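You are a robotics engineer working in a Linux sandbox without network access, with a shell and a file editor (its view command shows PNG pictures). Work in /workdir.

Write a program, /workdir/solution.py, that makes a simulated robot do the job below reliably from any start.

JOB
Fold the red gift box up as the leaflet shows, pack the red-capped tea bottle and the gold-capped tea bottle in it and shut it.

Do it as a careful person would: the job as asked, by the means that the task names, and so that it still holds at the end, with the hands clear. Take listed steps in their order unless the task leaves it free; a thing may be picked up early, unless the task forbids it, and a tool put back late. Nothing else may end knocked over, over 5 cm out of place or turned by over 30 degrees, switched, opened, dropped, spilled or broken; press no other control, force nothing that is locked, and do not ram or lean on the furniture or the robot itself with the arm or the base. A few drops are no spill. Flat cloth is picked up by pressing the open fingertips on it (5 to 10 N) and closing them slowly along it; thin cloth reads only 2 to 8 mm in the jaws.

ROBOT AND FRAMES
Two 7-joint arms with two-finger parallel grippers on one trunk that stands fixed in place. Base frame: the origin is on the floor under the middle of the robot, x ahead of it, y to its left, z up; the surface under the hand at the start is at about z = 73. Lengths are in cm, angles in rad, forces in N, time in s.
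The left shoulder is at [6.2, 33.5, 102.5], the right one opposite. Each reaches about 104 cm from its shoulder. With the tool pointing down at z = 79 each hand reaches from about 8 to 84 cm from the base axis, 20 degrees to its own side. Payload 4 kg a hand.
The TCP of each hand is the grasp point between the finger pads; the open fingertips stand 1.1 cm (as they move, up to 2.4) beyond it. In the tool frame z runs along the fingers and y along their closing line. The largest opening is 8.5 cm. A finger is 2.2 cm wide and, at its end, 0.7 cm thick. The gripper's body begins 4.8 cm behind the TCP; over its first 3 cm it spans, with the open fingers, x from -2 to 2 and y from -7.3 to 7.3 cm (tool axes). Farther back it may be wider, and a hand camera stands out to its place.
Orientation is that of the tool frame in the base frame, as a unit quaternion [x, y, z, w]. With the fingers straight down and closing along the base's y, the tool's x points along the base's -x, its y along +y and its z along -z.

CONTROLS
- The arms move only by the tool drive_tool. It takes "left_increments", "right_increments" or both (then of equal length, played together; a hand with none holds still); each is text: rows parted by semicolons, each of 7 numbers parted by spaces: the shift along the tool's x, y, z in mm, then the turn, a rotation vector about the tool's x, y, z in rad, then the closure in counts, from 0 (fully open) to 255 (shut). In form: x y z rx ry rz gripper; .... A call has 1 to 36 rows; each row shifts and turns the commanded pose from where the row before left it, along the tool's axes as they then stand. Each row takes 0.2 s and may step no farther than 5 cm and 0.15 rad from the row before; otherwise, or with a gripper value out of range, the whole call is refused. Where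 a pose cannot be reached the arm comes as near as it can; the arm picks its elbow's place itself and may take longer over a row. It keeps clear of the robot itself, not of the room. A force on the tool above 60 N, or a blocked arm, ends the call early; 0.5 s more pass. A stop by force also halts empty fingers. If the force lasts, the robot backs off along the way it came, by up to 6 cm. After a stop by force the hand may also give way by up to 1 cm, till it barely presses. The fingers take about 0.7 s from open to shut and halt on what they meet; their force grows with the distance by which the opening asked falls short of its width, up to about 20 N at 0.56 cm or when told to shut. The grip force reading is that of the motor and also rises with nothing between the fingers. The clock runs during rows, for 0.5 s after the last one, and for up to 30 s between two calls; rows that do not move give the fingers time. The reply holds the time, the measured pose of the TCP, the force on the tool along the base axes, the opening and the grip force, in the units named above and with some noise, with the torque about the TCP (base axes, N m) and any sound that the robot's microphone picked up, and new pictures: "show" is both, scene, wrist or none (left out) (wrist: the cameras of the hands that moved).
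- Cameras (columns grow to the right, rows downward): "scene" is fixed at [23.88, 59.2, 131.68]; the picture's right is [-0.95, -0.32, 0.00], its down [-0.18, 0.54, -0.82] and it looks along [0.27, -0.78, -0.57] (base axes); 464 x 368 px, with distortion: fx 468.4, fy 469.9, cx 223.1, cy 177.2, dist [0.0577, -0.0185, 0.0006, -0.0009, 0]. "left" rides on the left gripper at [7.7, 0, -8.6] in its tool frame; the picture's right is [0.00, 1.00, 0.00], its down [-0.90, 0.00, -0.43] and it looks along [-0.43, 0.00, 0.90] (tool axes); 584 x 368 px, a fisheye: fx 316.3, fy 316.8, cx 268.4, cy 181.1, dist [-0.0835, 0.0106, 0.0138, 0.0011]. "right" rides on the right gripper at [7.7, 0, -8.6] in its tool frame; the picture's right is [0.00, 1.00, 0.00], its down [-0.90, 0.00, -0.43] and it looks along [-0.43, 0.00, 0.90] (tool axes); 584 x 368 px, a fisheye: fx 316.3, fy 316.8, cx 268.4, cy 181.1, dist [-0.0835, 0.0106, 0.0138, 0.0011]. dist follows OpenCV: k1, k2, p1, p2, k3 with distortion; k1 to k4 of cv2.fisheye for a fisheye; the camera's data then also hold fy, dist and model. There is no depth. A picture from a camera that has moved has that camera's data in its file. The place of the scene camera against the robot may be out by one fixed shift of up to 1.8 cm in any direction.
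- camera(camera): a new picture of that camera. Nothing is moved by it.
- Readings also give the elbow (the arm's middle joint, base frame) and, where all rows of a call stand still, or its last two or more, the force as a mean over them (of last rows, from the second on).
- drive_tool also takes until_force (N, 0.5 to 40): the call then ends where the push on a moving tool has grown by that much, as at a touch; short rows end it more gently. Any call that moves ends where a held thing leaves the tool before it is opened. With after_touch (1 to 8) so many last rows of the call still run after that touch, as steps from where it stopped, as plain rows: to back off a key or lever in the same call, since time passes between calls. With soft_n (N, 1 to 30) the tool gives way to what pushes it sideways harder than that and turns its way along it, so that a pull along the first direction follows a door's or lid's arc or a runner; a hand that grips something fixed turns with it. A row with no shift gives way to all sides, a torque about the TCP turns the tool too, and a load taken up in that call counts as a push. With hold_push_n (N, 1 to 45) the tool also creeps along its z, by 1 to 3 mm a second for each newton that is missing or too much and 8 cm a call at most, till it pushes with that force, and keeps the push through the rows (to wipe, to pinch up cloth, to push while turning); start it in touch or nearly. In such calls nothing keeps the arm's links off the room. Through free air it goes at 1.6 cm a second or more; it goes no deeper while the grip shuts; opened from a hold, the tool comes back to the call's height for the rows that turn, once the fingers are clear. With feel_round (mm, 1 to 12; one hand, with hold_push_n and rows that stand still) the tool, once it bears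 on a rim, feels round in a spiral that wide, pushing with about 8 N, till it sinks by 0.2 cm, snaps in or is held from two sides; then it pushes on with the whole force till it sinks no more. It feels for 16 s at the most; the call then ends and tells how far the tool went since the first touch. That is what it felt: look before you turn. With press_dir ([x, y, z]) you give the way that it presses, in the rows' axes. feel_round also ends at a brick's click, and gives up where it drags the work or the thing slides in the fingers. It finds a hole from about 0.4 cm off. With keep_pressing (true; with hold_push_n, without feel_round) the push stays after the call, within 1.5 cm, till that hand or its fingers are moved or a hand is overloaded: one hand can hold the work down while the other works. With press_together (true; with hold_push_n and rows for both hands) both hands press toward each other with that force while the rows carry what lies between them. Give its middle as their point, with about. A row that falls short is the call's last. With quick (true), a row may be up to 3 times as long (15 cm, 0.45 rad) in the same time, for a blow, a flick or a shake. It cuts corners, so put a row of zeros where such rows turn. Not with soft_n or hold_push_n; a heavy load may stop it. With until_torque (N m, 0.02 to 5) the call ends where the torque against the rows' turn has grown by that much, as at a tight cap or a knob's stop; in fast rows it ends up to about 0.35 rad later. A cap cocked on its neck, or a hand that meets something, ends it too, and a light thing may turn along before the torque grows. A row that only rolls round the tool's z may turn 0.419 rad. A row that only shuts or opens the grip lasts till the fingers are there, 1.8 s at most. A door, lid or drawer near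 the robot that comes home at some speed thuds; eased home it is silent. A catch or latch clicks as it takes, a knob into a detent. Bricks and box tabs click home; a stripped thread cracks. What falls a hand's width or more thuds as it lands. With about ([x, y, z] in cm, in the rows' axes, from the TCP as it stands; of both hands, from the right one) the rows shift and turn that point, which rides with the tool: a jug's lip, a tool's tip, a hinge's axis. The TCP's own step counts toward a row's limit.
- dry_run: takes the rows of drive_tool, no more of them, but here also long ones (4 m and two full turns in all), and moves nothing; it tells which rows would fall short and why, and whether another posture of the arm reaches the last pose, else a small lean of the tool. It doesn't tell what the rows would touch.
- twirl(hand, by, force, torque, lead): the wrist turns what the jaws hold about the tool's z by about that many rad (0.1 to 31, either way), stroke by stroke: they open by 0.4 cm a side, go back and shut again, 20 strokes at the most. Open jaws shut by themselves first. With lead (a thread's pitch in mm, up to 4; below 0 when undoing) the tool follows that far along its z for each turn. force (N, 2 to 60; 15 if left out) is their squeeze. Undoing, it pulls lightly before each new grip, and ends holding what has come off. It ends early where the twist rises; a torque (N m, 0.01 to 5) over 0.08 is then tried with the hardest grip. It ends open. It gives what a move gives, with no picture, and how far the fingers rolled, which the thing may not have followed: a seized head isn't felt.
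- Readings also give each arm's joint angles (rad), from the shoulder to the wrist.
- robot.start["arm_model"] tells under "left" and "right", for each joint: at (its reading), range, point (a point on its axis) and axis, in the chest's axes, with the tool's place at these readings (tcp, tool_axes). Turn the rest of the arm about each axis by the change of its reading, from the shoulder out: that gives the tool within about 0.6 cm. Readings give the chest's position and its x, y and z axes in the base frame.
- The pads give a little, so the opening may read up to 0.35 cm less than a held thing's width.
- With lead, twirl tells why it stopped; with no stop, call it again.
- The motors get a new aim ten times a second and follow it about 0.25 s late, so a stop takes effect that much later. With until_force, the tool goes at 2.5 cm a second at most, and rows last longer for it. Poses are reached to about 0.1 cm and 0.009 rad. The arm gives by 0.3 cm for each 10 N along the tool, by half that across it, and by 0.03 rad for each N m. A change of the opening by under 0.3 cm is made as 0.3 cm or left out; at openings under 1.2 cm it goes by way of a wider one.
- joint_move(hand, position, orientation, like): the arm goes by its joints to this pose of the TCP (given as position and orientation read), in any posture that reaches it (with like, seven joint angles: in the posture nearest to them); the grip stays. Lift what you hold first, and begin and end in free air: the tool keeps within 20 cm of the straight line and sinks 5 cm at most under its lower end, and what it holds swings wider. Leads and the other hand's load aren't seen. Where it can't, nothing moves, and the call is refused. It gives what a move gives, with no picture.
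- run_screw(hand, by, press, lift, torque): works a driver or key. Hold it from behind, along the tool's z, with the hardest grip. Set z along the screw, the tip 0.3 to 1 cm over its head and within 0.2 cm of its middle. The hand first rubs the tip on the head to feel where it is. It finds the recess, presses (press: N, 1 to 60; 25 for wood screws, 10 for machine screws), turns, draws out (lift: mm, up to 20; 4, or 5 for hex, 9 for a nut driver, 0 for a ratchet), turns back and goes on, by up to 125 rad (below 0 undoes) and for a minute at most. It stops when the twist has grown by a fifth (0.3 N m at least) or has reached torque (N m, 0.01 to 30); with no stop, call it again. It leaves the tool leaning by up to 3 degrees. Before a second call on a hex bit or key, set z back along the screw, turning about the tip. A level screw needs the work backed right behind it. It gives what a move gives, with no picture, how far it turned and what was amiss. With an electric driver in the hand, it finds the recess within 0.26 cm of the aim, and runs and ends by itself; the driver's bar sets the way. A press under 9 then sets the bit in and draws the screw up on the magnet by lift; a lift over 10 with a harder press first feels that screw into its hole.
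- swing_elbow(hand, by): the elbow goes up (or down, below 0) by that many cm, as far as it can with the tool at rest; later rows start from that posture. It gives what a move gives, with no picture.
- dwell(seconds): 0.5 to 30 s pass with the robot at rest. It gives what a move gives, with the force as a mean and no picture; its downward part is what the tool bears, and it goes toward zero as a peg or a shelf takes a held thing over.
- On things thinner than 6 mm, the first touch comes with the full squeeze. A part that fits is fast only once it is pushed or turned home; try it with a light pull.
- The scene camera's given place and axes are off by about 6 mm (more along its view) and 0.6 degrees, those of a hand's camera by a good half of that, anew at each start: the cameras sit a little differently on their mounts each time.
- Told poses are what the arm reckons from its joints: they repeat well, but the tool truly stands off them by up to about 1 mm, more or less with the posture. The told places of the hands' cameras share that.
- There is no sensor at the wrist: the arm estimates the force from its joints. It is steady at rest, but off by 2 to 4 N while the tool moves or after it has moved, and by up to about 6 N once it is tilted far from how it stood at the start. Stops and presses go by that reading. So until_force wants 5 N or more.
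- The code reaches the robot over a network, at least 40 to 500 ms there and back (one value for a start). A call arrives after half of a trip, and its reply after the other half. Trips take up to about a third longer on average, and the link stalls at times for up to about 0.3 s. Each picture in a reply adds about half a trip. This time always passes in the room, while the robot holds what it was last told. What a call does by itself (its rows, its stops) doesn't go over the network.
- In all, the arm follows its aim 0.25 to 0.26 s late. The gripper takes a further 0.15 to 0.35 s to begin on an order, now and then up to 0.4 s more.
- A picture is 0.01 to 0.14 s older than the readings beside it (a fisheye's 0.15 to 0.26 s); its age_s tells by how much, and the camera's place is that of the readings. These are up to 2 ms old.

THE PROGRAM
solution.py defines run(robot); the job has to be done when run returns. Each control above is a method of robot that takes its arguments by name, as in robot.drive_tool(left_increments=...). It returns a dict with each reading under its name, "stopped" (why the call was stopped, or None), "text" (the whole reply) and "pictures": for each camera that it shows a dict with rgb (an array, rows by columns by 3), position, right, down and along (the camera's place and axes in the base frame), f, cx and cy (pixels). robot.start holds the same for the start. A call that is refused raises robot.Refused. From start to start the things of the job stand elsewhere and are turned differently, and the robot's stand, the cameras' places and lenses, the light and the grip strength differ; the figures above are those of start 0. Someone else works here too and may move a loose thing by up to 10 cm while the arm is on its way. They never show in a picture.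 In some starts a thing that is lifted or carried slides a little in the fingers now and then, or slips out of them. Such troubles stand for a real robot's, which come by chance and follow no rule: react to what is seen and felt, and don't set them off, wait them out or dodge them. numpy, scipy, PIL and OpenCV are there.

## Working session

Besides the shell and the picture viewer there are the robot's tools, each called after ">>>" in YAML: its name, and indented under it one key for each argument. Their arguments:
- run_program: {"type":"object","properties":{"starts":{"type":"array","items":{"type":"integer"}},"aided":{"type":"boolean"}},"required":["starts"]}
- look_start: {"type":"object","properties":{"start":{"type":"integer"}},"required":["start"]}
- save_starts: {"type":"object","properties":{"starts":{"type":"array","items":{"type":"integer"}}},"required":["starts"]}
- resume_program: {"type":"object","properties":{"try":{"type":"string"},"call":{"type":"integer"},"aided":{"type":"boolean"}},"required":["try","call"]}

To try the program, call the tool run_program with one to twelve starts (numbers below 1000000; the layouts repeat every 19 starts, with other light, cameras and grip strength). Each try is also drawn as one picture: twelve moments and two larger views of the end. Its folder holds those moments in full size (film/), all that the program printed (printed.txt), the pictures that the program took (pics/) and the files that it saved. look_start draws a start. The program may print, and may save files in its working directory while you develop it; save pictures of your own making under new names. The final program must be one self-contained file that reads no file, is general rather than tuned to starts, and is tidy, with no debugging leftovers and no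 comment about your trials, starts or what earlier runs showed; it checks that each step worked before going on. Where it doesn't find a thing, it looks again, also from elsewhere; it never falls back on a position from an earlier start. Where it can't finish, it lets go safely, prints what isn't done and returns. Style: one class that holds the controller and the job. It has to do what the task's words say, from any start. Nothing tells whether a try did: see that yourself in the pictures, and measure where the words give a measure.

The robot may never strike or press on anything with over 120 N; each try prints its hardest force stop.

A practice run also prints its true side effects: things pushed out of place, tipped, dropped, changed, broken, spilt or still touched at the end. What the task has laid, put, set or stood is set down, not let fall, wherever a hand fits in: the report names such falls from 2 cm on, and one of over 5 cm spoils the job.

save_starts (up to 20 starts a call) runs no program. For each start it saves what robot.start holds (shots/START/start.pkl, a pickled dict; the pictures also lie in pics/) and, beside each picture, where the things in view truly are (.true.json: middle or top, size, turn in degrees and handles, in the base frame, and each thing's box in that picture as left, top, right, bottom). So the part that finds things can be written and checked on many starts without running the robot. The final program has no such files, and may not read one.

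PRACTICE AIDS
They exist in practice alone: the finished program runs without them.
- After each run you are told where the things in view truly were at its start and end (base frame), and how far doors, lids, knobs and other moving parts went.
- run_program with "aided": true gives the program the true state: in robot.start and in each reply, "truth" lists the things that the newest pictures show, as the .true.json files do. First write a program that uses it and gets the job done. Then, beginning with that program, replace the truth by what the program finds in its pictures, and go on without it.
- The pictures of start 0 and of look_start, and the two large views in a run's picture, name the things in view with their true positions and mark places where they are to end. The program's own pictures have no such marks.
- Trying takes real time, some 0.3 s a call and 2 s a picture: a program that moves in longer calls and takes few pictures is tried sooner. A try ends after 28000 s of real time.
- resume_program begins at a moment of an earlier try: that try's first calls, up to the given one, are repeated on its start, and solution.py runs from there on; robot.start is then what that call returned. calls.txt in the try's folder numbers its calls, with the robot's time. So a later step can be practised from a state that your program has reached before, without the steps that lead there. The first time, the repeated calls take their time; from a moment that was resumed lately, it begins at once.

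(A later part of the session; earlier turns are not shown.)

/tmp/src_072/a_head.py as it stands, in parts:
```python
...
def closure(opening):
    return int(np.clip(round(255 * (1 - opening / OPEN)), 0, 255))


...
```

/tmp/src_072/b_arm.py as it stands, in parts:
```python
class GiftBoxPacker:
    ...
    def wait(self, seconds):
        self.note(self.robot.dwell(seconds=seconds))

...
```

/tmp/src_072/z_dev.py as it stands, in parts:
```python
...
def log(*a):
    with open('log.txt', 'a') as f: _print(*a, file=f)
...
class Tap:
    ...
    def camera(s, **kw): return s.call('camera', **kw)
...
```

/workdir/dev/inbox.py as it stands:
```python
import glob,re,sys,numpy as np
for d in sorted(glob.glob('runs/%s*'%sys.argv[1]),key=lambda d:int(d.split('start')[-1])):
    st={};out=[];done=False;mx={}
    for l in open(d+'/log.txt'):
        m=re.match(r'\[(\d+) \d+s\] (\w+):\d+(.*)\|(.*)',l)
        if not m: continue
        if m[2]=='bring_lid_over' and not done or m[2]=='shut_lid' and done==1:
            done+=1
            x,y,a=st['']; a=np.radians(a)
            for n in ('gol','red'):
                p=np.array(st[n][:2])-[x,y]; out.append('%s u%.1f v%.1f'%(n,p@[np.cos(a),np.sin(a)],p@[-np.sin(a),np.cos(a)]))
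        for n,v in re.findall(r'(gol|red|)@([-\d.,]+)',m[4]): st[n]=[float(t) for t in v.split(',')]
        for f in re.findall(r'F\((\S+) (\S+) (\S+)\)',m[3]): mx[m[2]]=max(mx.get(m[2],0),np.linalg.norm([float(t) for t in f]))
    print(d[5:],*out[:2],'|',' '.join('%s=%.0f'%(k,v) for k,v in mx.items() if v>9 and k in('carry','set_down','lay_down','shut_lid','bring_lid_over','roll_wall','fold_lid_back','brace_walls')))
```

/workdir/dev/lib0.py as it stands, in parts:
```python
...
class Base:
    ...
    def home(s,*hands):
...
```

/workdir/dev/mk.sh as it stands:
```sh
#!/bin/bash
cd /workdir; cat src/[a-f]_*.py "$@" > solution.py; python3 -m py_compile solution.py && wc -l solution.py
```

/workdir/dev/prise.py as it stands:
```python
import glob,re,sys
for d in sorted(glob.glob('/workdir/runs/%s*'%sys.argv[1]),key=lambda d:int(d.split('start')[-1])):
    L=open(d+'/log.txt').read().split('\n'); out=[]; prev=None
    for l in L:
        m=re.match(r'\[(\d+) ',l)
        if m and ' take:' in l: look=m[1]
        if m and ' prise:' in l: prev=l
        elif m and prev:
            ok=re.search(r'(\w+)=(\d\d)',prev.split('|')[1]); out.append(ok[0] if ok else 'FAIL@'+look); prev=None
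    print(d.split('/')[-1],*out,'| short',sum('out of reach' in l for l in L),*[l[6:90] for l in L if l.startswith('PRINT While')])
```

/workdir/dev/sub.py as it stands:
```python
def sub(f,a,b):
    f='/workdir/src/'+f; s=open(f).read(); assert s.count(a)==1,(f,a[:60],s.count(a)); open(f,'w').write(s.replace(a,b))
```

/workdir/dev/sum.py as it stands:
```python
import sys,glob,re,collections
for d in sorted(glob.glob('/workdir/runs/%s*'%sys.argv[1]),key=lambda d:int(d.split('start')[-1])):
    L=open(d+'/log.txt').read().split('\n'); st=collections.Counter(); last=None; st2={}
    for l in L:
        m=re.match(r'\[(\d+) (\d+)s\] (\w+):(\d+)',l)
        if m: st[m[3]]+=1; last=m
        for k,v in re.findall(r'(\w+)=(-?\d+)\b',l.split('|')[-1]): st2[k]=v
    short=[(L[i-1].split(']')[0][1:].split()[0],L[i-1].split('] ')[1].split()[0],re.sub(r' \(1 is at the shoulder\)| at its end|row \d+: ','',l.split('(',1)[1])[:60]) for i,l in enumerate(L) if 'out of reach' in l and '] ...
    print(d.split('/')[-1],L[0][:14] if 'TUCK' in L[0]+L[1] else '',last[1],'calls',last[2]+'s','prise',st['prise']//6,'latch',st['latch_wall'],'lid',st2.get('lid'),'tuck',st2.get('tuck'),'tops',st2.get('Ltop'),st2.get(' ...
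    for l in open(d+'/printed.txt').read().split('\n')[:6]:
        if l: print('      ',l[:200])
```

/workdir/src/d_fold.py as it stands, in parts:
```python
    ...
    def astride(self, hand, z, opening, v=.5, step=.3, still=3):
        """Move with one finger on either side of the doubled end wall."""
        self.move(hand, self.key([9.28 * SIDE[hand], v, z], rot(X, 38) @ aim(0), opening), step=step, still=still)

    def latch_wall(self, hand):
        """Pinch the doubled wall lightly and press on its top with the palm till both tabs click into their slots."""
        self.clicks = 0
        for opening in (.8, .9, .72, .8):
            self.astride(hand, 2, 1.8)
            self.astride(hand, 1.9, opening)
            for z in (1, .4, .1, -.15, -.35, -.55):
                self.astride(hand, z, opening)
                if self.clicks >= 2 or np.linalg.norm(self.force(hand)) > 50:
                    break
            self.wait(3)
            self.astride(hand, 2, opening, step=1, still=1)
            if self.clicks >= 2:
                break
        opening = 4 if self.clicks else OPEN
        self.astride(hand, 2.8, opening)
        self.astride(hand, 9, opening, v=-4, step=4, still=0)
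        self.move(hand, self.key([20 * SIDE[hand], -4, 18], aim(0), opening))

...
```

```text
truly, at the start (base frame, cm): red gift box middle [49.6, -1.2, 73.1], turned -45.0 degrees; red-capped tea bottle middle [39.3, 37.4, 80.3], turned 105.0 degrees; red gift box inside top [49.8, -0.9, 73.3], turned -45.0 degrees; gold-capped tea bottle middle [48.9, -31.0, 80.3], turned -44.0 degrees; gold bottle cap middle [48.9, -31.0, 87.2], turned -44.0 degrees; red gift box left back ear middle [47.9, 14.5, 73.1], turned to 0.0 degrees (shut 90.0, open 0.0); red gift box left lid wing middle [56.0, 20.8, 73.1], turned to 0.0 degrees (shut 90.0, open 0.0); red bottle cap middle [39.3, 37.4, 87.2], turned 105.0 degrees; red gift box back wall middle [56.7, 5.9, 73.1], turned to -0.0 degrees (shut 90.0, open 0.0); red gift box lid middle [63.7, 12.9, 73.1], turned to 0.0 degrees (shut 90.0, open 0.0); red gift box left outer wall middle [40.4, 8.0, 73.1], turned to 0.0 degrees (shut 90.0, open 0.0); red gift box left wall top middle [37.8, 10.6, 73.1], turned to 0.0 degrees (shut 90.0, open 0.0); red gift box right front ear middle [51.2, -16.9, 73.1], turned to -0.0 degrees (shut 90.0, open 0.0); red gift box left inner wall middle [35.2, 13.2, 73.1], turned to 0.0 degrees (shut 90.0, open 0.0); red gift box tuck flap middle [70.5, 19.6, 73.1], turned to -0.0 degrees (shut 90.0, open 0.0); red gift box right wall top middle [61.3, -13.0, 73.1], turned to 0.0 degrees (shut 90.0, open 0.0)
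truly, at the end (base frame, cm): red gift box middle [50.5, -0.5, 73.1], turned -90.0 degrees; red gift box left wall top middle [50.5, 8.9, 79.9], turned to 90.2 degrees (shut 90.0, open 0.0); red gift box right wall top middle [50.5, -9.8, 79.9], turned to 86.1 degrees (shut 90.0, open 0.0); red gift box left lid wing middle [50.5, 7.9, 77.1], turned to 92.8 degrees (shut 90.0, open 0.0); red gift box left outer wall middle [50.5, 9.2, 76.5], turned to 89.6 degrees (shut 90.0, open 0.0); red gift box left inner wall middle [50.5, 8.5, 76.5], turned to 89.2 degrees (shut 90.0, open 0.0); red gift box right lid wing middle [50.5, -8.8, 77.1], turned to 93.1 degrees (shut 90.0, open 0.0); red gift box right outer wall middle [50.5, -10.1, 76.5], turned to 89.6 degrees (shut 90.0, open 0.0); red gift box right inner wall middle [50.5, -9.4, 76.6], turned to 93.3 degrees (shut 90.0, open 0.0); red gift box lid middle [50.6, -0.5, 79.6], turned to 90.9 degrees (shut 90.0, open 0.0); red gift box front wall middle [43.8, -0.5, 76.5], turned to 89.3 degrees (shut 90.0, open 0.0); red gift box back wall middle [57.2, -0.4, 76.5], turned to 91.1 degrees (shut 90.0, open 0.0)
truly, parts that move: red gift box left back ear turns from 90 (shut) to 0 (open) degrees: 0 at the start, -0.4 to 151.8 on the way, 89.6 at the end; red gift box left lid wing turns from 90 (shut) to 0 (open) degrees: 0 at the start, 0 to 158.9 on the way, 92.8 at the end; red gift box back wall turns from 90 (shut) to 0 (open) degrees: -0 at the start, -0 to 134.5 on the way, 91.1 at the end; red gift box lid turns from 90 (shut) to 0 (open) degrees: 0 at the start, -108 to 90.9 on the way, 90.9 at the end; red gift box left outer wall turns from 90 (shut) to 0 (open) degrees: 0 at the start, 0 to 90.5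 on the way, 89.6 at the end; red gift box left wall top turns from 90 (shut) to 0 (open) degrees: 0 at the start, 0 to 91.5 on the way, 90.2 at the end; red gift box right front ear turns from 90 (shut) to 0 (open) degrees: -0 at the start, -0.7 to 149.7 on the way, 89.6 at the end; red gift box left inner wall turns from 90 (shut) to 0 (open) degrees: 0 at the start, 0 to 154.7 on the way, 89.2 at the end
The box is folded up, packed with both bottles and shut.

start 955: the program ran to its end; ended at 1222 s after 482 calls; force stops 0; side effects: none; picture: runs/077_start955/film.png
truly, at the start (base frame, cm): red gift box middle [44.6, -0.3, 73.1], turned -62.0 degrees; red-capped tea bottle middle [37.5, 29.9, 80.3], turned -120.0 degrees; red gift box inside top [45.0, -0.1, 73.3], turned -62.0 degrees; gold-capped tea bottle middle [44.8, -33.6, 80.3], turned 114.0 degrees; gold bottle cap middle [44.8, -33.6, 87.2], turned 114.0 degrees; red gift box right inner wall middle [54.2, -18.2, 73.1], turned to 0.0 degrees (shut 90.0, open 0.0); red gift box right wall top middle [52.5, -15.0, 73.1], turned to 0.0 degrees (shut 90.0, open 0.0); red bottle cap middle [37.5, 29.9, 87.2], turned -120.0 degrees; red gift box right outer wall middle [50.8, -11.8, 73.1], turned to 0.0 degrees (shut 90.0, open 0.0); red gift box right front ear middle [41.7, -15.9, 73.1], turned to -0.0 degrees (shut 90.0, open 0.0); red gift box right back ear middle [59.2, -6.5, 73.1], turned to 0.0 degrees (shut 90.0, open 0.0); red gift box front wall middle [35.8, -5.1, 73.1], turned to 0.0 degrees (shut 90.0, open 0.0); red gift box left back ear middle [47.5, 15.2, 73.1], turned to 0.0 degrees (shut 90.0, open 0.0); red gift box left outer wall middle [38.4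, 11.1, 73.1], turned to 0.0 degrees (shut 90.0, open 0.0); red gift box left wall top middle [36.7, 14.4, 73.1], turned to 0.0 degrees (shut 90.0, open 0.0); red gift box left inner wall middle [35.0, 17.6, 73.1], turned to 0.0 degrees (shut 90.0, open 0.0)
truly, at the end (base frame, cm): red gift box left wall top middle [50.6, 8.1, 79.9], turned to 87.5 degrees (shut 90.0, open 0.0); red gift box right wall top middle [50.3, -10.5, 79.9], turned to 89.3 degrees (shut 90.0, open 0.0); red gift box left lid wing middle [50.6, 7.1, 77.1], turned to 93.8 degrees (shut 90.0, open 0.0); red gift box left outer wall middle [50.6, 8.5, 76.5], turned to 89.6 degrees (shut 90.0, open 0.0); red gift box left inner wall middle [50.6, 7.7, 76.6], turned to 91.9 degrees (shut 90.0, open 0.0); red gift box right lid wing middle [50.3, -9.6, 77.1], turned to 93.2 degrees (shut 90.0, open 0.0); red gift box right outer wall middle [50.3, -10.8, 76.5], turned to 89.6 degrees (shut 90.0, open 0.0); red gift box right inner wall middle [50.3, -10.1, 76.6], turned to 90.1 degrees (shut 90.0, open 0.0); red gift box lid middle [50.5, -1.2, 79.6], turned to 90.9 degrees (shut 90.0, open 0.0); red gift box front wall middle [43.7, -1.1, 76.5], turned to 89.3 degrees (shut 90.0, open 0.0); red gift box back wall middle [57.1, -1.3, 76.5], turned to 91.1 degrees (shut 90.0, open 0.0)
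truly, parts that move: red gift box right inner wall turns from 90 (shut) to 0 (open) degrees: 0 at the start, 0 to 154.6 on the way, 90.1 at the end; red gift box right wall top turns from 90 (shut) to 0 (open) degrees: 0 at the start, 0 to 90.8 on the way, 89.3 at the end; red gift box right outer wall turns from 90 (shut) to 0 (open) degrees: 0 at the start, -0.1 to 90.6 on the way, 89.6 at the end; red gift box right front ear turns from 90 (shut) to 0 (open) degrees: -0 at the start, -0 to 147.9 on the way, 89.6 at the end; red gift box right back ear turns from 90 (shut) to 0 (open) degrees: 0 at the start, -0.8 to 149.3 on the way, 89.6 at the end; red gift box front wall turns from 90 (shut) to 0 (open) degrees: 0 at the start, 0 to 134 on the way, 89.3 at the end; red gift box left back ear turns from 90 (shut) to 0 (open) degrees: 0 at the start, -0.8 to 151.2 on the way, 89.6 at the end; red gift box left outer wall turns from 90 (shut) to 0 (open) degrees: 0 at the start, 0 to 90.5 on the way, 89.6 at the end
The box is folded up, packed with both bottles and shut.

start 978: the program ran to its end; ended at 1288 s after 479 calls; force stops 0; side effects: none; picture: runs/077_start978/film.png
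truly, at the start (base frame, cm): red gift box middle [42.7, 0.8, 73.1], turned -85.0 degrees; red-capped tea bottle middle [49.4, 37.6, 80.3], turned -170.0 degrees; red gift box inside top [43.1, 0.8, 73.3], turned -85.0 degrees; gold-capped tea bottle middle [70.5, -25.3, 80.3], turned -93.0 degrees; red bottle cap middle [49.4, 37.6, 87.2], turned -170.0 degrees; red gift box left inner wall middle [40.8, 21.0, 73.1], turned to 0.0 degrees (shut 90.0, open 0.0); red gift box left wall top middle [41.2, 17.4, 73.1], turned to 0.0 degrees (shut 90.0, open 0.0); red gift box left back ear middle [51.5, 14.0, 73.1], turned to 0.0 degrees (shut 90.0, open 0.0); yellow lane tag middle [50.5, -72.7, 75.7], turned -90.0 degrees; red gift box left outer wall middle [41.5, 13.7, 73.1], turned to 0.0 degrees (shut 90.0, open 0.0); red gift box left lid wing middle [61.7, 13.6, 73.1], turned to 0.0 degrees (shut 90.0, open 0.0); red gift box left front ear middle [31.7, 12.1, 73.1], turned to -0.0 degrees (shut 90.0, open 0.0); tag rack middle [50.5, -81.5, 73.9], turned -90.0 degrees; red gift box back wall middle [52.8, 1.7, 73.1], turned to -0.0 degrees (shut 90.0, open 0.0); red gift box lid middle [62.6, 2.7, 73.1], turned to -0.0 degrees (shut 90.0, open 0.0); red gift box front wall middle [32.8, -0.2, 73.1], turned to 0.0 degrees (shut 90.0, open 0.0)
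truly, at the end (base frame, cm): red gift box left wall top middle [51.1, 8.9, 79.9], turned to 84.3 degrees (shut 90.0, open 0.0); red gift box right wall top middle [50.8, -9.8, 79.9], turned to 88.4 degrees (shut 90.0, open 0.0); red gift box left lid wing middle [51.0, 7.8, 77.1], turned to 94.6 degrees (shut 90.0, open 0.0); red gift box left outer wall middle [51.1, 9.2, 76.5], turned to 89.6 degrees (shut 90.0, open 0.0); red gift box left inner wall middle [51.0, 8.5, 76.6], turned to 95.0 degrees (shut 90.0, open 0.0); red gift box right lid wing middle [50.8, -8.8, 77.1], turned to 93.9 degrees (shut 90.0, open 0.0); red gift box right outer wall middle [50.8, -10.1, 76.5], turned to 89.6 degrees (shut 90.0, open 0.0); red gift box right inner wall middle [50.8, -9.4, 76.6], turned to 91.0 degrees (shut 90.0, open 0.0); red gift box lid middle [50.9, -0.5, 79.6], turned to 90.9 degrees (shut 90.0, open 0.0); red gift box front wall middle [44.2, -0.3, 76.5], turned to 89.3 degrees (shut 90.0, open 0.0); red gift box back wall middle [57.5, -0.6, 76.5], turned to 91.1 degrees (shut 90.0, open 0.0)
truly, parts that move: red gift box left inner wall turns from 90 (shut) to 0 (open) degrees: 0 at the start, 0 to 154.7 on the way, 95 at the end; red gift box left wall top turns from 90 (shut) to 0 (open) degrees: 0 at the start, 0 to 85.6 on the way, 84.3 at the end; red gift box left back ear turns from 90 (shut) to 0 (open) degrees: 0 at the start, -0.2 to 152.3 on the way, 89.6 at the end; red gift box left outer wall turns from 90 (shut) to 0 (open) degrees: 0 at the start, 0 to 90.5 on the way, 89.6 at the end; red gift box left lid wing turns from 90 (shut) to 0 (open) degrees: 0 at the start, 0 to 159.9 on the way, 94.6 at the end; red gift box left front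 ear turns from 90 (shut) to 0 (open) degrees: -0 at the start, -0 to 151.3 on the way, 89.6 at the end; red gift box back wall turns from 90 (shut) to 0 (open) degrees: -0 at the start, -0 to 134.3 on the way, 91.1 at the end; red gift box lid turns from 90 (shut) to 0 (open) degrees: -0 at the start, -107.2 to 90.9 on the way, 90.9 at the end
The box is folded up, packed with both bottles and shut.
```

```bash
cd /workdir; python3 dev/prise.py 077; python3 dev/sum.py 077 | cut -c1-250 | head -50; python3 dev/inbox.py 077 | cut -c1-200
```

```text
077_start753 fwall=61 tuck=68 Lwing=67 Rwing=69 Rin=40 Lin=37 | short 0
077_start773 fwall=63 tuck=66 Lwing=68 Rwing=66 Rin=38 Lin=40 | short 0
077_start793 fwall=66 tuck=69 Lwing=67 Rwing=68 Rin=39 Lin=38 | short 0
077_start813 fwall=61 tuck=66 Lwing=68 Rwing=66 Rin=35 Lin=38 | short 0 While trying to pack the red-capped bottle: stopped in row 5 (left hand): the held t
077_start833 fwall=60 tuck=68 Lwing=65 Rwing=63 Rin=39 Lin=41 | short 0
077_start853 fwall=62 tuck=67 Lwing=64 Rwing=66 Rin=38 Lin=39 | short 0
077_start873 fwall=62 tuck=65 Lwing=63 Rwing=64 Rin=39 Lin=37 | short 0 While trying to pack the red-capped bottle: stopped in row 4 (left hand): the held t
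077_start893 fwall=63 tuck=66 Lwing=68 Rwing=67 Rin=39 Lin=39 | short 0
077_start913 fwall=68 tuck=69 Lwing=67 Rwing=69 Rin=40 Lin=39 | short 0
077_start935 fwall=62 tuck=67 Lwing=69 Rwing=62 Rin=39 Lin=40 | short 0
077_start955 fwall=62 tuck=67 Lwing=68 Rwing=66 Rin=38 Lin=40 | short 0
077_start978 fwall=61 tuck=65 Lwing=69 Rwing=67 Rin=40 Lin=40 | short 0
077_start753  480 calls 1201s prise 12 latch 31 lid 88 tuck 88 tops 84 90 short 0 []
       The box is folded up, packed with both bottles and shut.
077_start773  488 calls 1358s prise 12 latch 39 lid 88 tuck 88 tops 86 87 short 0 []
       The box is folded up, packed with both bottles and shut.
077_start793  475 calls 1173s prise 12 latch 23 lid 88 tuck 88 tops 86 90 short 0 []
       The box is folded up, packed with both bottles and shut.
077_start813  515 calls 1222s prise 12 latch 23 lid 91 tuck 88 tops 88 91 short 0 []
       While trying to pack the red-capped bottle: stopped in row 5 (left hand): the held thing left the tool; the commanded pose is now the measured one.
       The box is folded up, packed with both bottles and shut.
077_start833  472 calls 1242s prise 12 latch 22 lid 88 tuck 85 tops 83 86 short 0 []
       The box is folded up, packed with both bottles and shut.
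077_start853  486 calls 1172s prise 12 latch 34 lid 88 tuck 88 tops 84 89 short 0 []
       The box is folded up, packed with both bottles and shut.
077_start873  509 calls 1173s prise 12 latch 41 lid 87 tuck 87 tops 91 88 short 0 []
       While trying to pack the red-capped bottle: stopped in row 4 (left hand): the held thing left the tool; the commanded pose is now the measured one.
       The box is folded up, packed with both bottles and shut.
077_start893  487 calls 1280s prise 12 latch 30 lid 88 tuck 84 tops 90 90 short 0 []
       The box is folded up, packed with both bottles and shut.
077_start913  477 calls 1135s prise 12 latch 27 lid 86 tuck 86 tops 82 86 short 0 []
       The box is folded up, packed with both bottles and shut.
077_start935  498 calls 1265s prise 12 latch 31 lid 88 tuck 88 tops 92 86 short 0 []
       The box is folded up, packed with both bottles and shut.
077_start955  482 calls 1222s prise 12 latch 33 lid 88 tuck 85 tops 88 90 short 0 []
       The box is folded up, packed with both bottles and shut.
077_start978  479 calls 1288s prise 12 latch 21 lid 88 tuck 88 tops 85 90 short 0 []
       The box is folded up, packed with both bottles and shut.
077_start753 gol u-0.1 v-3.0 red u-0.0 v3.3 | brace_walls=27 roll_wall=24 bring_lid_over=23
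077_start773 gol u0.1 v-2.6 red u0.3 v3.3 | brace_walls=21 roll_wall=26 bring_lid_over=23
077_start793 gol u0.0 v-3.0 red u0.1 v3.3 | brace_walls=20 roll_wall=23 bring_lid_over=17
077_start813 gol u0.4 v-2.5 red u0.4 v3.2 | brace_walls=22 roll_wall=27 bring_lid_over=19
077_start833 gol u0.3 v-2.7 red u0.4 v3.3 | brace_walls=19 roll_wall=28 bring_lid_over=18
077_start853 gol u0.5 v-2.6 red u0.2 v3.4 | brace_walls=22 roll_wall=22 bring_lid_over=18
077_start873 gol u0.2 v-2.6 red u0.1 v3.0 | brace_walls=21 roll_wall=23 bring_lid_over=20 shut_lid=9
077_start893 gol u0.3 v-2.6 red u0.2 v3.3 | brace_walls=20 roll_wall=24 bring_lid_over=18
077_start913 gol u0.1 v-2.6 red u-0.0 v3.6 | brace_walls=22 roll_wall=25 bring_lid_over=19
077_start935 gol u0.1 v-3.0 red u0.2 v3.0 | brace_walls=20 roll_wall=24 bring_lid_over=20
077_start955 gol u0.2 v-3.0 red u0.1 v2.5 | brace_walls=25 roll_wall=28 lay_down=9 bring_lid_over=21
077_start978 gol u0.3 v-2.5 red u0.1 v3.3 | brace_walls=22 roll_wall=27 bring_lid_over=18
```

View /workdir/runs/077_start893/film.png

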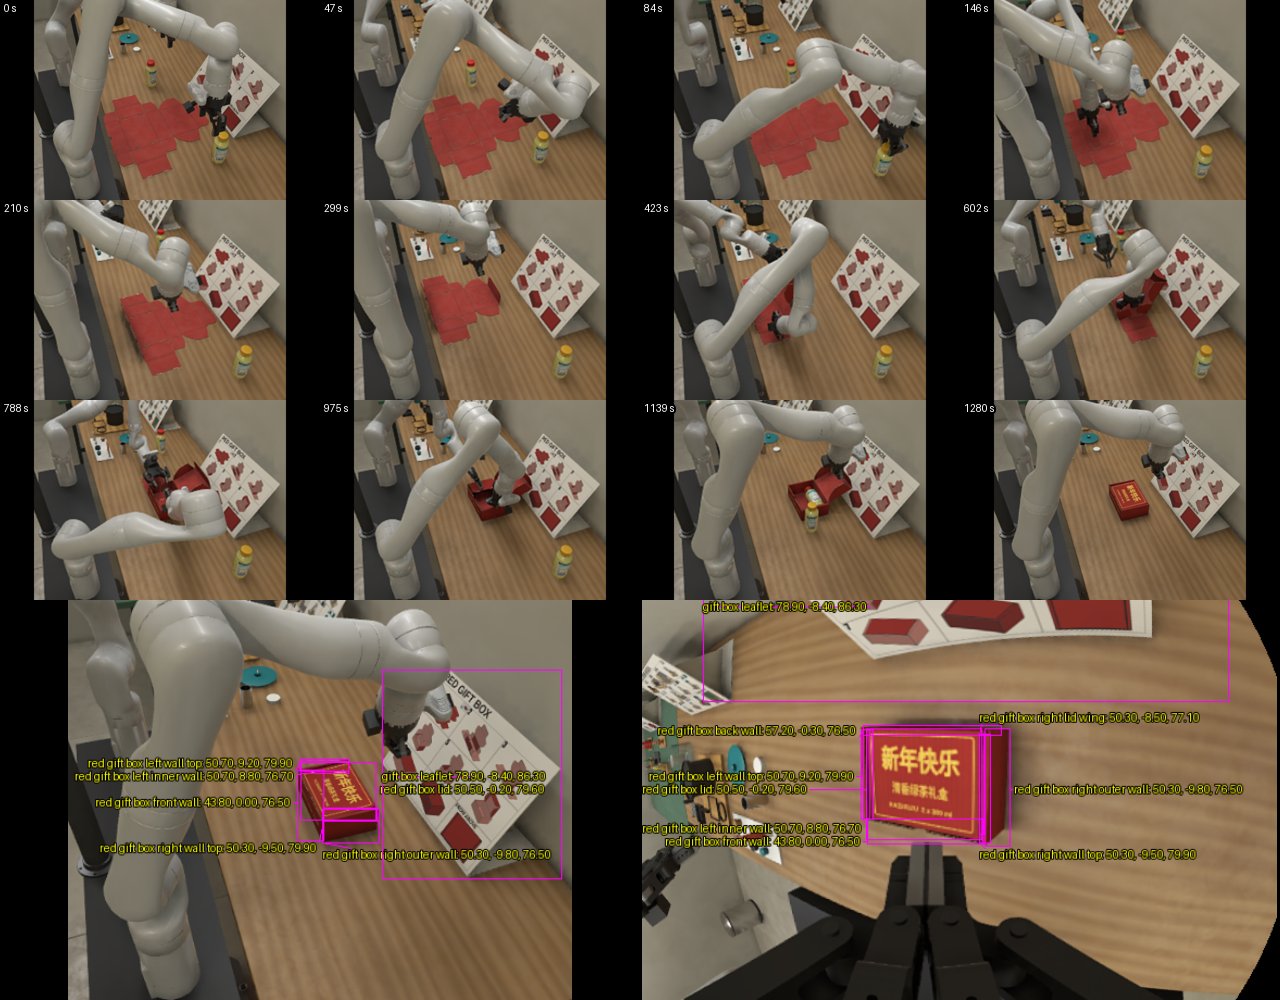

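```bash
cd /workdir; for s in 893 913 935; do echo == $s; awk '/lock_left_end/{f=1} f' runs/077_start$s/log.txt | grep -E 'latch_wall|heard|Ltop|Lin=' | cut -c1-150 | tail -24; done
```

```text
== 893
[367 993s] latch_wall:923 L(-9.2 0.4 2.2) F(-1 -8 29) o1.04 | Lin=120 Ltop=58
[368 995s] latch_wall:923 L(-9.3 0.4 2.0) F(-2 -11 40) o1.07 | Lin=109 Ltop=70
[369 996s] latch_wall:923 L(-9.3 0.4 2.0) F(-3 -12 46) o1.07 | 
[370 998s] latch_wall:923 L(-9.3 0.4 2.0) F(-3 -13 51) o1.07 | 
[371 1002s] latch_wall:926 | 
[372 1003s] latch_wall:927 L(-9.3 0.4 2.0) F(-0 -4 6) o1.04 | 
[373 1006s] latch_wall:920 L(-9.2 0.5 2.2) F(-2 -3 8) o1.81 | Lin=112 Ltop=62
[374 1008s] latch_wall:921 L(-9.3 0.5 2.2) F(-1 -0 9) o0.93 | Lin=116 Ltop=64
[375 1010s] latch_wall:923 L(-9.3 0.5 1.9) F(-1 -3 25) o0.96 | Lin=100 Ltop=80
   ! heard: click, click
[376 1014s] latch_wall:926 | 
[377 1015s] latch_wall:927 L(-9.3 0.5 2.0) F(-0 -0 3) o0.96 | 
[378 1018s] latch_wall:931 L(-9.3 0.6 2.9) F(-2 -1 0) o4.03 | @50.3,-0.1,-89 bwall=89
[379 1019s] latch_wall:932 L(-9.3 -3.9 9.1) F(0 -1 1) o4.03 | 
[380 1021s] latch_wall:933 L(-19.9 -3.9 18.1) F(-1 2 -1) o4.03 J5=-3.01 | 
    V box 50.3,-0.2,271.2 err 0.01 -0.08 0.2 agree 0.75 Lout=88(90) Ltop=90(80)
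    V box 50.3,-0.2,271.2 err 0.01 -0.08 0.2 agree 0.74 Ltop=90(80)
    V box 50.3,-0.2,271.2 err 0.03 -0.09 0.2 agree 0.75 Ltop=90(80)
    V box 50.4,-0.2,271.0 err 0.08 -0.06 -0.0 agree 0.81 Ltop=90(80)
    V box 50.4,-0.2,271.0 err 0.08 -0.06 -0.0 agree 0.78 Ltop=90(80)
    V box 50.4,-0.2,271.0 err 0.08 -0.05 0.0 agree 0.73 Ltop=90(80)
    V box 50.4,-0.2,271.0 err 0.08 -0.06 -0.0 agree 0.83 Ltop=90(80)
    V box 50.4,-0.2,271.0 err 0.14 -0.05 0.0 agree 0.95 lid=8(8) tuck=84(86) Ltop=90(80)
    V box 50.5,-0.2,268.9 err 0.04 -0.02 -0.1 agree 0.95 lid=88(91) tuck=84(89) Ltop=90(79)
== 913
[349 858s] roll_wall:906 L(-7.4 -0.2 5.5) F(1 1 2) o5.40 | Lin=106 Lout=90
[350 860s] roll_wall:906 L(-7.7 0.0 4.7) F(-0 -0 3) o4.44 J4=2.36 | Lin=121 Ltop=5
[351 861s] roll_wall:906 L(-8.1 0.2 4.2) F(1 1 1) o3.44 J5=-2.90 | Lin=134
[352 863s] roll_wall:906 L(-8.5 0.4 3.9) F(0 -0 3) o2.59 J5=-2.96 | Lbear=90 Lfear=90 Lin=140 Ltop=12
[353 864s] roll_wall:906 L(-8.8 0.4 3.6) F(1 -1 7) o1.88 J5=-2.96 | Lin=134 Ltop=30
[354 866s] roll_wall:909 L(-9.3 0.4 3.2) F(0 -3 7) o0.92 J5=-2.94 | Lin=123 Ltop=56
[355 868s] roll_wall:910 L(-9.3 0.4 3.2) F(-1 -6 24) o0.92 | Lin=121 Ltop=59
[356 869s] latch_wall:920 L(-9.2 0.3 2.3) F(2 -4 10) o1.80 | Lin=118 Ltop=55
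[357 872s] latch_wall:921 L(-9.3 0.3 2.2) F(1 -5 10) o0.92 | Lin=121 Ltop=59
[358 874s] latch_wall:923 L(-9.3 0.3 2.2) F(-0 -8 30) o0.92 | 
[359 875s] latch_wall:923 L(-9.3 0.4 2.2) F(-2 -10 43) o0.92 | Lin=119 Ltop=61
[360 876s] latch_wall:923 L(-9.3 0.3 2.2) F(-2 -12 50) o0.92 | Lin=117 Ltop=63
[361 880s] latch_wall:926 | @50.5,-0.6,-89 Lin=110 Ltop=70
[362 881s] latch_wall:927 L(-9.3 0.4 2.1) F(1 -3 5) o0.92 | 
[363 883s] latch_wall:920 L(-9.3 0.4 2.2) F(1 -3 6) o1.84 | Ltop=64
[364 885s] latch_wall:921 L(-9.3 0.4 2.2) F(1 -4 8) o0.92 | Lin=115
[365 887s] latch_wall:923 L(-9.3 0.4 2.0) F(0 -6 23) o0.96 | Lin=99 Ltop=82 fwall=89
   ! heard: click, click
[366 890s] latch_wall:926 | 
[367 892s] latch_wall:927 L(-9.3 0.4 2.1) F(2 -2 1) o0.96 | 
[368 893s] latch_wall:931 L(-9.3 0.6 2.8) F(2 -1 0) o4.04 | 
[369 894s] latch_wall:932 L(-9.3 -4.0 9.1) F(1 1 1) o4.04 | 
[370 896s] latch_wall:933 L(-20.0 -4.0 18.2) F(-1 1 -0) o4.04 J5=-3.02 | bwall=89
== 935
[351 918s] roll_wall:906 L(-8.5 0.3 3.9) F(-4 -2 5) o2.56 J5=-3.02 | Lin=140 Ltop=12
[352 920s] roll_wall:906 L(-8.9 0.4 3.6) F(-2 -2 7) o1.93 J5=-3.01 | Lin=133 Ltop=31
[353 922s] roll_wall:909 L(-9.3 0.4 3.3) F(-2 -3 8) o1.12 J5=-3.00 | Lin=125 Ltop=50
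[354 924s] roll_wall:910 L(-9.4 0.4 3.2) F(-5 -5 23) o0.92 J5=-2.90 | Lin=121 Ltop=59
[355 926s] latch_wall:920 L(-9.1 0.3 2.3) F(-0 -4 9) o1.80 J5=-2.90 | Lin=119 Ltop=52
[356 928s] latch_wall:921 L(-9.3 0.3 2.3) F(-2 -4 10) o1.04 J5=-2.86 | Lin=122 Ltop=56
[357 930s] latch_wall:923 L(-9.4 0.4 2.2) F(-2 -9 28) o0.96 | @50.5,-0.2,-89 Lin=120 Ltop=59
[358 931s] latch_wall:923 L(-9.4 0.3 2.0) F(-3 -10 36) o0.96 | Lin=102 Ltop=78
[359 933s] latch_wall:923 L(-9.3 0.3 1.8) F(-0 1 6) o1.00 | @50.5,-0.3,-88 Lin=89 Ltop=92 bwall=89 fwall=89
   ! heard: click, click
[360 934s] latch_wall:923 L(-9.2 0.4 1.8) F(-1 2 3) o0.96 | @50.8,-0.4,-87
[361 936s] latch_wall:923 L(-9.2 0.5 1.8) F(-2 -1 4) o0.96 | @50.8,-0.4,-88
[362 937s] latch_wall:923 L(-9.1 0.6 1.8) F(-2 -1 2) o0.92 | 
[363 939s] latch_wall:923 L(-9.1 0.6 1.8) F(-2 -1 4) o0.96 | 
[364 941s] latch_wall:923 L(-9.1 0.7 1.8) F(-2 -1 6) o0.96 | 
[365 942s] latch_wall:923 L(-9.1 0.7 1.8) F(-1 1 3) o0.96 | Rtop=86
[366 944s] latch_wall:923 L(-9.1 0.7 1.8) F(-1 -0 5) o0.96 | @50.9,-0.5,-87
[367 945s] latch_wall:923 L(-9.0 0.8 1.8) F(-1 -0 6) o0.96 | @50.9,-0.6,-88
[368 946s] latch_wall:923 L(-8.9 0.9 1.9) F(2 -0 42) o0.96 | 
[369 950s] latch_wall:926 | 
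[370 951s] latch_wall:927 L(-9.2 0.5 2.0) F(0 0 5) o0.96 | @50.5,-0.4,-88 t1
[371 954s] latch_wall:931 L(-9.4 0.5 2.8) F(-1 0 -2) o4.00 | @50.4,-0.4,-88
[372 955s] latch_wall:932 L(-9.4 -4.0 9.0) F(-0 2 -2) o4.00 | 
[373 958s] latch_wall:933 L(-20.1 -4.2 18.0) F(-0 -0 -0) o4.00 J5=-2.96 | 
```

```bash
cd /workdir; sed -n '/^\[358 /,/^\[370 /p' runs/077_start935/log.txt | cut -c1-170; for d in runs/077*; do echo $d $(grep -E 'latch_wall:926' -B3 $d/log.txt | grep -E 'latch_wall:923' | grep -oE 'F\([^)]*\)|[LR]top=[0-9]+' | tr '\n' ' '); done
```

```text
[358 931s] latch_wall:923 L(-9.4 0.3 2.0) F(-3 -10 36) o0.96 | Lin=102 Ltop=78
[359 933s] latch_wall:923 L(-9.3 0.3 1.8) F(-0 1 6) o1.00 | @50.5,-0.3,-88 Lin=89 Ltop=92 bwall=89 fwall=89
   ! heard: click, click
   ! stopped in row 3 (left hand): the held thing left the tool; the commanded pose is now the measured one
[360 934s] latch_wall:923 L(-9.2 0.4 1.8) F(-1 2 3) o0.96 | @50.8,-0.4,-87
   ! stopped in row 2 (left hand): the held thing left the tool; the commanded pose is now the measured one
[361 936s] latch_wall:923 L(-9.2 0.5 1.8) F(-2 -1 4) o0.96 | @50.8,-0.4,-88
   ! stopped in row 1 (left hand): the held thing left the tool; the commanded pose is now the measured one
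[362 937s] latch_wall:923 L(-9.1 0.6 1.8) F(-2 -1 2) o0.92 | 
   ! stopped in row 1 (left hand): the held thing left the tool; the commanded pose is now the measured one
[363 939s] latch_wall:923 L(-9.1 0.6 1.8) F(-2 -1 4) o0.96 | 
   ! stopped in row 1 (left hand): the held thing left the tool; the commanded pose is now the measured one
[364 941s] latch_wall:923 L(-9.1 0.7 1.8) F(-2 -1 6) o0.96 | 
   ! stopped in row 1 (left hand): the held thing left the tool; the commanded pose is now the measured one
[365 942s] latch_wall:923 L(-9.1 0.7 1.8) F(-1 1 3) o0.96 | Rtop=86
   ! stopped in row 1 (left hand): the held thing left the tool; the commanded pose is now the measured one
[366 944s] latch_wall:923 L(-9.1 0.7 1.8) F(-1 -0 5) o0.96 | @50.9,-0.5,-87
   ! stopped in row 1 (left hand): the held thing left the tool; the commanded pose is now the measured one
[367 945s] latch_wall:923 L(-9.0 0.8 1.8) F(-1 -0 6) o0.96 | @50.9,-0.6,-88
   ! stopped in row 1 (left hand): the held thing left the tool; the commanded pose is now the measured one
[368 946s] latch_wall:923 L(-8.9 0.9 1.9) F(2 -0 42) o0.96 | 
[369 950s] latch_wall:926 | 
[370 951s] latch_wall:927 L(-9.2 0.5 2.0) F(0 0 5) o0.96 | @50.5,-0.4,-88 t1
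runs/077_start753 F(5 -8 42) Rtop=69 F(7 -8 47) F(7 -9 49) F(5 -5 47) Rtop=72 F(6 -6 48) Rtop=85 F(1 -5 30) Ltop=60 F(1 -7 38) Ltop=81
runs/077_start773 F(7 -7 44) F(8 -7 48) F(9 -8 50) F(7 -2 38) Rtop=88 F(-5 -10 38) Ltop=69 F(-6 -11 43) F(-6 -12 50) F(-4 -5 37) Ltop=86
runs/077_start793 F(1 -1 2) Rtop=89 F(9 -3 45) Rtop=92 F(-1 -5 24) Ltop=68 F(-2 -8 34) Ltop=84
runs/077_start813 F(6 -2 45) Rtop=89 F(-4 -9 36) Ltop=86
runs/077_start833 F(9 -10 42) Rtop=79 F(10 -10 45) Rtop=86 F(-3 -5 42) Ltop=68 F(-5 -6 45) Ltop=81
runs/077_start853 F(-2 -4 3) F(3 -10 51) Rtop=79 F(-2 -9 45) Ltop=66 F(-3 -10 48) Ltop=70 F(-3 -10 52) F(-1 -2 25)
runs/077_start873 F(5 -9 46) Rtop=69 F(5 -8 48) F(6 -9 52) F(3 -7 44) Rtop=80 F(-5 -8 39) Ltop=70 F(-6 -9 44) F(-6 -10 49) F(-5 -2 43) Ltop=91
runs/077_start893 F(1 -0 4) F(5 0 44) Rtop=92 F(-2 -11 40) Ltop=70 F(-3 -12 46) F(-3 -13 51) F(-1 -3 25) Ltop=80
runs/077_start913 F(8 -9 44) Rtop=73 F(8 -10 46) Rtop=82 F(-0 -8 30) F(-2 -10 43) Ltop=61 F(-2 -12 50) Ltop=63 F(0 -6 23) Ltop=82
runs/077_start935 F(4 -6 46) Rtop=71 F(3 -5 48) Rtop=80 F(-1 -0 6) F(2 -0 42)
runs/077_start955 F(2 -0 4) Rtop=90 F(6 -1 47) F(-3 -9 40) Ltop=69 F(-3 -10 45) F(-4 -11 51) F(-2 -3 36)
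runs/077_start978 F(7 -6 39) Rtop=72 F(8 -6 43) Rtop=80 F(-2 -11 42) Ltop=75 F(-3 -12 47) Ltop=81
```

```bash
cd /workdir; cat > /tmp/r.py <<'E'
@guarded
def run(robot):
    s = resume(robot, '077_start893', 377); hand = 'left'
    s.goal[hand] = (*s.goal[hand][:2], closure(.9))
    s.astride(hand, 2, 1.8)
    s.astride(hand, 1, 1.8)
    s.astride(hand, .4, 1.8)
    s.wait(3)
    s.astride(hand, 2.8, 4)
    s.astride(hand, 9, 4, v=-4, step=4, still=0)
    s.wait(20)
    s.robot.camera(camera='left')
    log(s.robot.true['left wall top']['now'], s.robot.true['left inner wall']['now'])
E
dev/mk.sh src/z_dev.py src/r.py /tmp/r.py; grep -n '^37[5-9]\|^ *37[5-9]' runs/077_start893/calls.txt | cut -c1-100
```

```text
1338 solution.py
375:375 1010.1 s drive_tool
376:376 1013.8 s dwell
377:377 1015.0 s drive_tool
378:378 1017.6 s drive_tool
379:379 1018.8 s drive_tool
```

>>> resume_program:
  try: "077_start893"
  call: 377
  aided: true

```text
start 893: the program ran to its end; ended at 1050 s after 11 calls; force stops 0; side effects: gift box right roll is still touched; picture: runs/078_start893/film.png
truly, at the start (base frame, cm): red gift box middle [31.9, -11.8, 73.1], turned -88.0 degrees; red-capped tea bottle middle [47.5, 17.4, 80.3], turned -165.0 degrees; red gift box inside top [32.3, -11.8, 73.3], turned -88.0 degrees; gold-capped tea bottle middle [58.3, -36.6, 80.3], turned 162.0 degrees; gold bottle cap middle [58.3, -36.6, 87.2], turned 162.0 degrees; red bottle cap middle [47.5, 17.4, 87.2], turned -165.0 degrees; red gift box left lid wing middle [51.6, -0.1, 73.1], turned to 0.0 degrees (shut 90.0, open 0.0); red gift box right back ear middle [42.3, -23.8, 73.1], turned to 0.0 degrees (shut 90.0, open 0.0); red gift box right lid wing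 middle [52.4, -22.1, 73.1], turned to 0.0 degrees (shut 90.0, open 0.0); red gift box right inner wall middle [32.7, -32.1, 73.1], turned to 0.0 degrees (shut 90.0, open 0.0); red gift box left back ear middle [41.4, 0.9, 73.1], turned to 0.0 degrees (shut 90.0, open 0.0); red gift box right wall top middle [32.5, -28.5, 73.1], turned to 0.0 degrees (shut 90.0, open 0.0); red gift box right outer wall middle [32.4, -24.8, 73.1], turned to 0.0 degrees (shut 90.0, open 0.0); red gift box left inner wall middle [31.1, 8.5, 73.1], turned to 0.0 degrees (shut 90.0, open 0.0); red gift box lid middle [51.8, -11.1, 73.1], turned to -0.0 degrees (shut 90.0, open 0.0); red gift box left wall top middle [31.3, 4.9, 73.1], turned to 0.0 degrees (shut 90.0, open 0.0)
truly, at the end (base frame, cm): red gift box middle [50.3, -0.1, 73.1], turned -89.0 degrees; red-capped tea bottle middle [63.0, 45.1, 80.3], turned -165.0 degrees; red gift box inside top [50.7, -0.1, 73.3], turned -89.0 degrees; gold-capped tea bottle middle [62.8, -45.1, 80.3], turned 161.0 degrees; red gift box right wall top middle [50.5, -9.4, 79.8], turned to 90.3 degrees (shut 90.0, open 0.0); red gift box right outer wall middle [50.5, -9.7, 76.5], turned to 90.4 degrees (shut 90.0, open 0.0); red gift box right inner wall middle [50.5, -9.0, 76.5], turned to 89.1 degrees (shut 90.0, open 0.0); red gift box left wall top middle [50.1, 9.2, 79.9], turned to 87.4 degrees (shut 90.0, open 0.0); red gift box right back ear middle [54.2, -9.3, 76.4], turned to 90.0 degrees (shut 90.0, open 0.0); red gift box right front ear middle [46.8, -9.5, 76.4], turned to 90.0 degrees (shut 90.0, open 0.0); red gift box left inner wall middle [50.1, 8.8, 76.6], turned to 92.0 degrees (shut 90.0, open 0.0); red gift box left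 outer wall middle [50.1, 9.5, 76.5], turned to 89.6 degrees (shut 90.0, open 0.0); red gift box front wall middle [43.5, -0.3, 76.5], turned to 89.4 degrees (shut 90.0, open 0.0); red gift box right lid wing middle [62.3, -8.2, 84.9], turned to 93.8 degrees (shut 90.0, open 0.0); red gift box back wall middle [57.0, 0.0, 76.5], turned to 89.2 degrees (shut 90.0, open 0.0); red gift box lid middle [63.0, 0.2, 82.5], turned to -64.9 degrees (shut 90.0, open 0.0)
truly, parts that move: red gift box left lid wing turns from 90 (shut) to 0 (open) degrees: 0 at the start, 0 to 159 on the way, 94 at the end; red gift box right back ear turns from 90 (shut) to 0 (open) degrees: 0 at the start, -0.7 to 149.3 on the way, 90 at the end; red gift box right lid wing turns from 90 (shut) to 0 (open) degrees: 0 at the start, 0 to 159.6 on the way, 93.8 at the end; red gift box right inner wall turns from 90 (shut) to 0 (open) degrees: 0 at the start, 0 to 154.7 on the way, 89.1 at the end; red gift box left back ear turns from 90 (shut) to 0 (open) degrees: 0 at the start, -0.6 to 150.4 on the way, 89.6 at the end; red gift box right wall top turns from 90 (shut) to 0 (open) degrees: 0 at the start, 0 to 91.6 on the way, 90.3 at the end; red gift box right outer wall turns from 90 (shut) to 0 (open) degrees: 0 at the start, -0.1 to 90.5 on the way, 90.4 at the end; red gift box left inner wall turns from 90 (shut) to 0 (open) degrees: 0 at the start, 0 to 154.7 on the way, 92 at the end
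```

```bash
cd /workdir; cut -c1-160 runs/078_start893/log.txt | tail -14
```

```text
[379 0s] resume:1313 | 
   ! taken
[380 0s] resume:1313 | Rwing=94
   ! taken
[381 1018s] run:1330 L(-9.2 0.6 2.1) F(-2 0 5) o1.85 | 
[382 1020s] run:1331 L(-9.1 0.5 2.0) F(-2 -3 23) o1.85 | Lin=98 Ltop=82
[383 1021s] run:1332 L(-9.1 0.5 1.9) F(-4 -5 35) o1.85 | Lin=92 Ltop=88
[384 1025s] run:1333 | 
[385 1028s] run:1334 L(-9.3 0.6 2.7) F(-1 -3 2) o4.03 | 
[386 1029s] run:1335 L(-9.3 -4.0 8.9) F(-2 1 1) o4.03 J4=2.33 | 
[387 1050s] run:1336 | 
[388 1050s] run:1337 | 
   ! taken
87.4 92.0
```

```bash
cd /workdir; python3 - <<'E'
import sys; sys.path.insert(0,'dev')
from sub import sub
sub('d_fold.py','''        """Pinch the doubled wall lightly and press on its top with the palm till both tabs click into their slots."""''','''        """Pinch the doubled wall, press on its top with the palm till both tabs click in, and press them home."""''')
sub('d_fold.py','''            if self.clicks >= 2:
                break
        opening = 4''','''            if self.clicks >= 2:
                self.astride(hand, 2, 1.8)
                self.astride(hand, .3, 1.8)
                self.wait(3)
                break
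        opening = 4''')
E
ls -la pics dev | head -70; ls runs | head -8; find . -iname '*leaf*' | head
```

```text
dev:
total 176
drwxr-xr-x 2 agent agent  4096 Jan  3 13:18 .
drwxr-xr-x 9 agent agent  4096 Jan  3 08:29 ..
-rw-r--r-- 1 agent agent  1851 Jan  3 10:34 c_see_old.py
-rw-r--r-- 1 agent agent  1720 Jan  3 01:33 cam.py
-rw-r--r-- 1 agent agent  1143 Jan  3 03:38 crease.py
-rw-r--r-- 1 agent agent   854 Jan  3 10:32 data.py
-rw-r--r-- 1 agent agent  1514 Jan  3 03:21 e1.py
-rw-r--r-- 1 agent agent  1005 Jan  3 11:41 inbox.py
-rw-r--r-- 1 agent agent 18770 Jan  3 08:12 job.py
-rw-r--r-- 1 agent agent 18770 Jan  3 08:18 job_v1.py
-rw-r--r-- 1 agent agent  1563 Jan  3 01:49 kin.py
-rwxr-xr-x 1 agent agent   133 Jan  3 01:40 last.sh
-rw-r--r-- 1 agent agent  1974 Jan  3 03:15 lay.py
-rw-r--r-- 1 agent agent  7094 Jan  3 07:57 lib0.py
-rwxr-xr-x 1 agent agent   119 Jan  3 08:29 mk.sh
-rw-r--r-- 1 agent agent   542 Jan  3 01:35 mont.py
-rw-r--r-- 1 agent agent  2725 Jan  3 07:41 post.py
-rw-r--r-- 1 agent agent   586 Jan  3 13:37 prise.py
-rw-r--r-- 1 agent agent  1202 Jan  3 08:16 r.py
-rw-r--r-- 1 agent agent 18886 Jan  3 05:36 sim.py
-rw-r--r-- 1 agent agent  4989 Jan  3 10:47 smoke.py
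-rw-r--r-- 1 agent agent  2728 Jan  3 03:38 st_back.pkl
-rw-r--r-- 1 agent agent   137 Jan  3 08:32 sub.py
-rw-r--r-- 1 agent agent   990 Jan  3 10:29 sum.py
-rw-r--r-- 1 agent agent  1036 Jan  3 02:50 t1.py
-rw-r--r-- 1 agent agent   240 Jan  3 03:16 t2.py
-rw-r--r-- 1 agent agent   921 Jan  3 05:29 t3.py
-rw-r--r-- 1 agent agent  3339 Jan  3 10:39 vt.py
-rw-r--r-- 1 agent agent  5138 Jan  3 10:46 z_dev_truth.py

pics:
total 12132
drwxr-xr-x 2 agent agent    4096 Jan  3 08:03 .
drwxr-xr-x 9 agent agent    4096 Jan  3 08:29 ..
-rw-r--r-- 1 agent agent  883926 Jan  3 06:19 a.png
-rw-r--r-- 1 agent agent   21215 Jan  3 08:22 lay.png
-rw-r--r-- 1 agent agent 1799755 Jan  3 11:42 m.png
-rw-r--r-- 1 agent agent 2092748 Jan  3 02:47 m1.png
-rw-r--r-- 1 agent agent  996104 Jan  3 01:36 m2.png
-rw-r--r-- 1 agent agent 3385114 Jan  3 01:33 m_left.png
-rw-r--r-- 1 agent agent 3089640 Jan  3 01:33 m_right.png
-rw-r--r-- 1 agent agent  127068 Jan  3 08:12 s.png
002_start0
003_start2
004_start2
005_start2
006_start2
007_start2
008_start2
009_start2
```

```bash
cd /workdir; ls runs/002_start0/pics runs/003_start2/pics | head -40; ls shots | head -3
```

```text
runs/002_start0/pics:
000_left.json
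000_left.png
000_right.json
000_right.png
000_scene.json
000_scene.png
002_right.json
002_right.png
003_right.json
003_right.png
005_right.json
005_right.png
006_right.json
006_right.png
007_right.json
007_right.png
008_right.json
008_right.png
010_right.json
010_right.png
011_right.json
011_right.png
012_right.json
012_right.png
014_right.json
014_right.png
015_right.json
015_right.png
016_right.json
016_right.png
018_right.json
018_right.png
019_right.json
019_right.png
020_right.json
020_right.png
022_right.json
022_right.png
023_right.json
0
1
10
```

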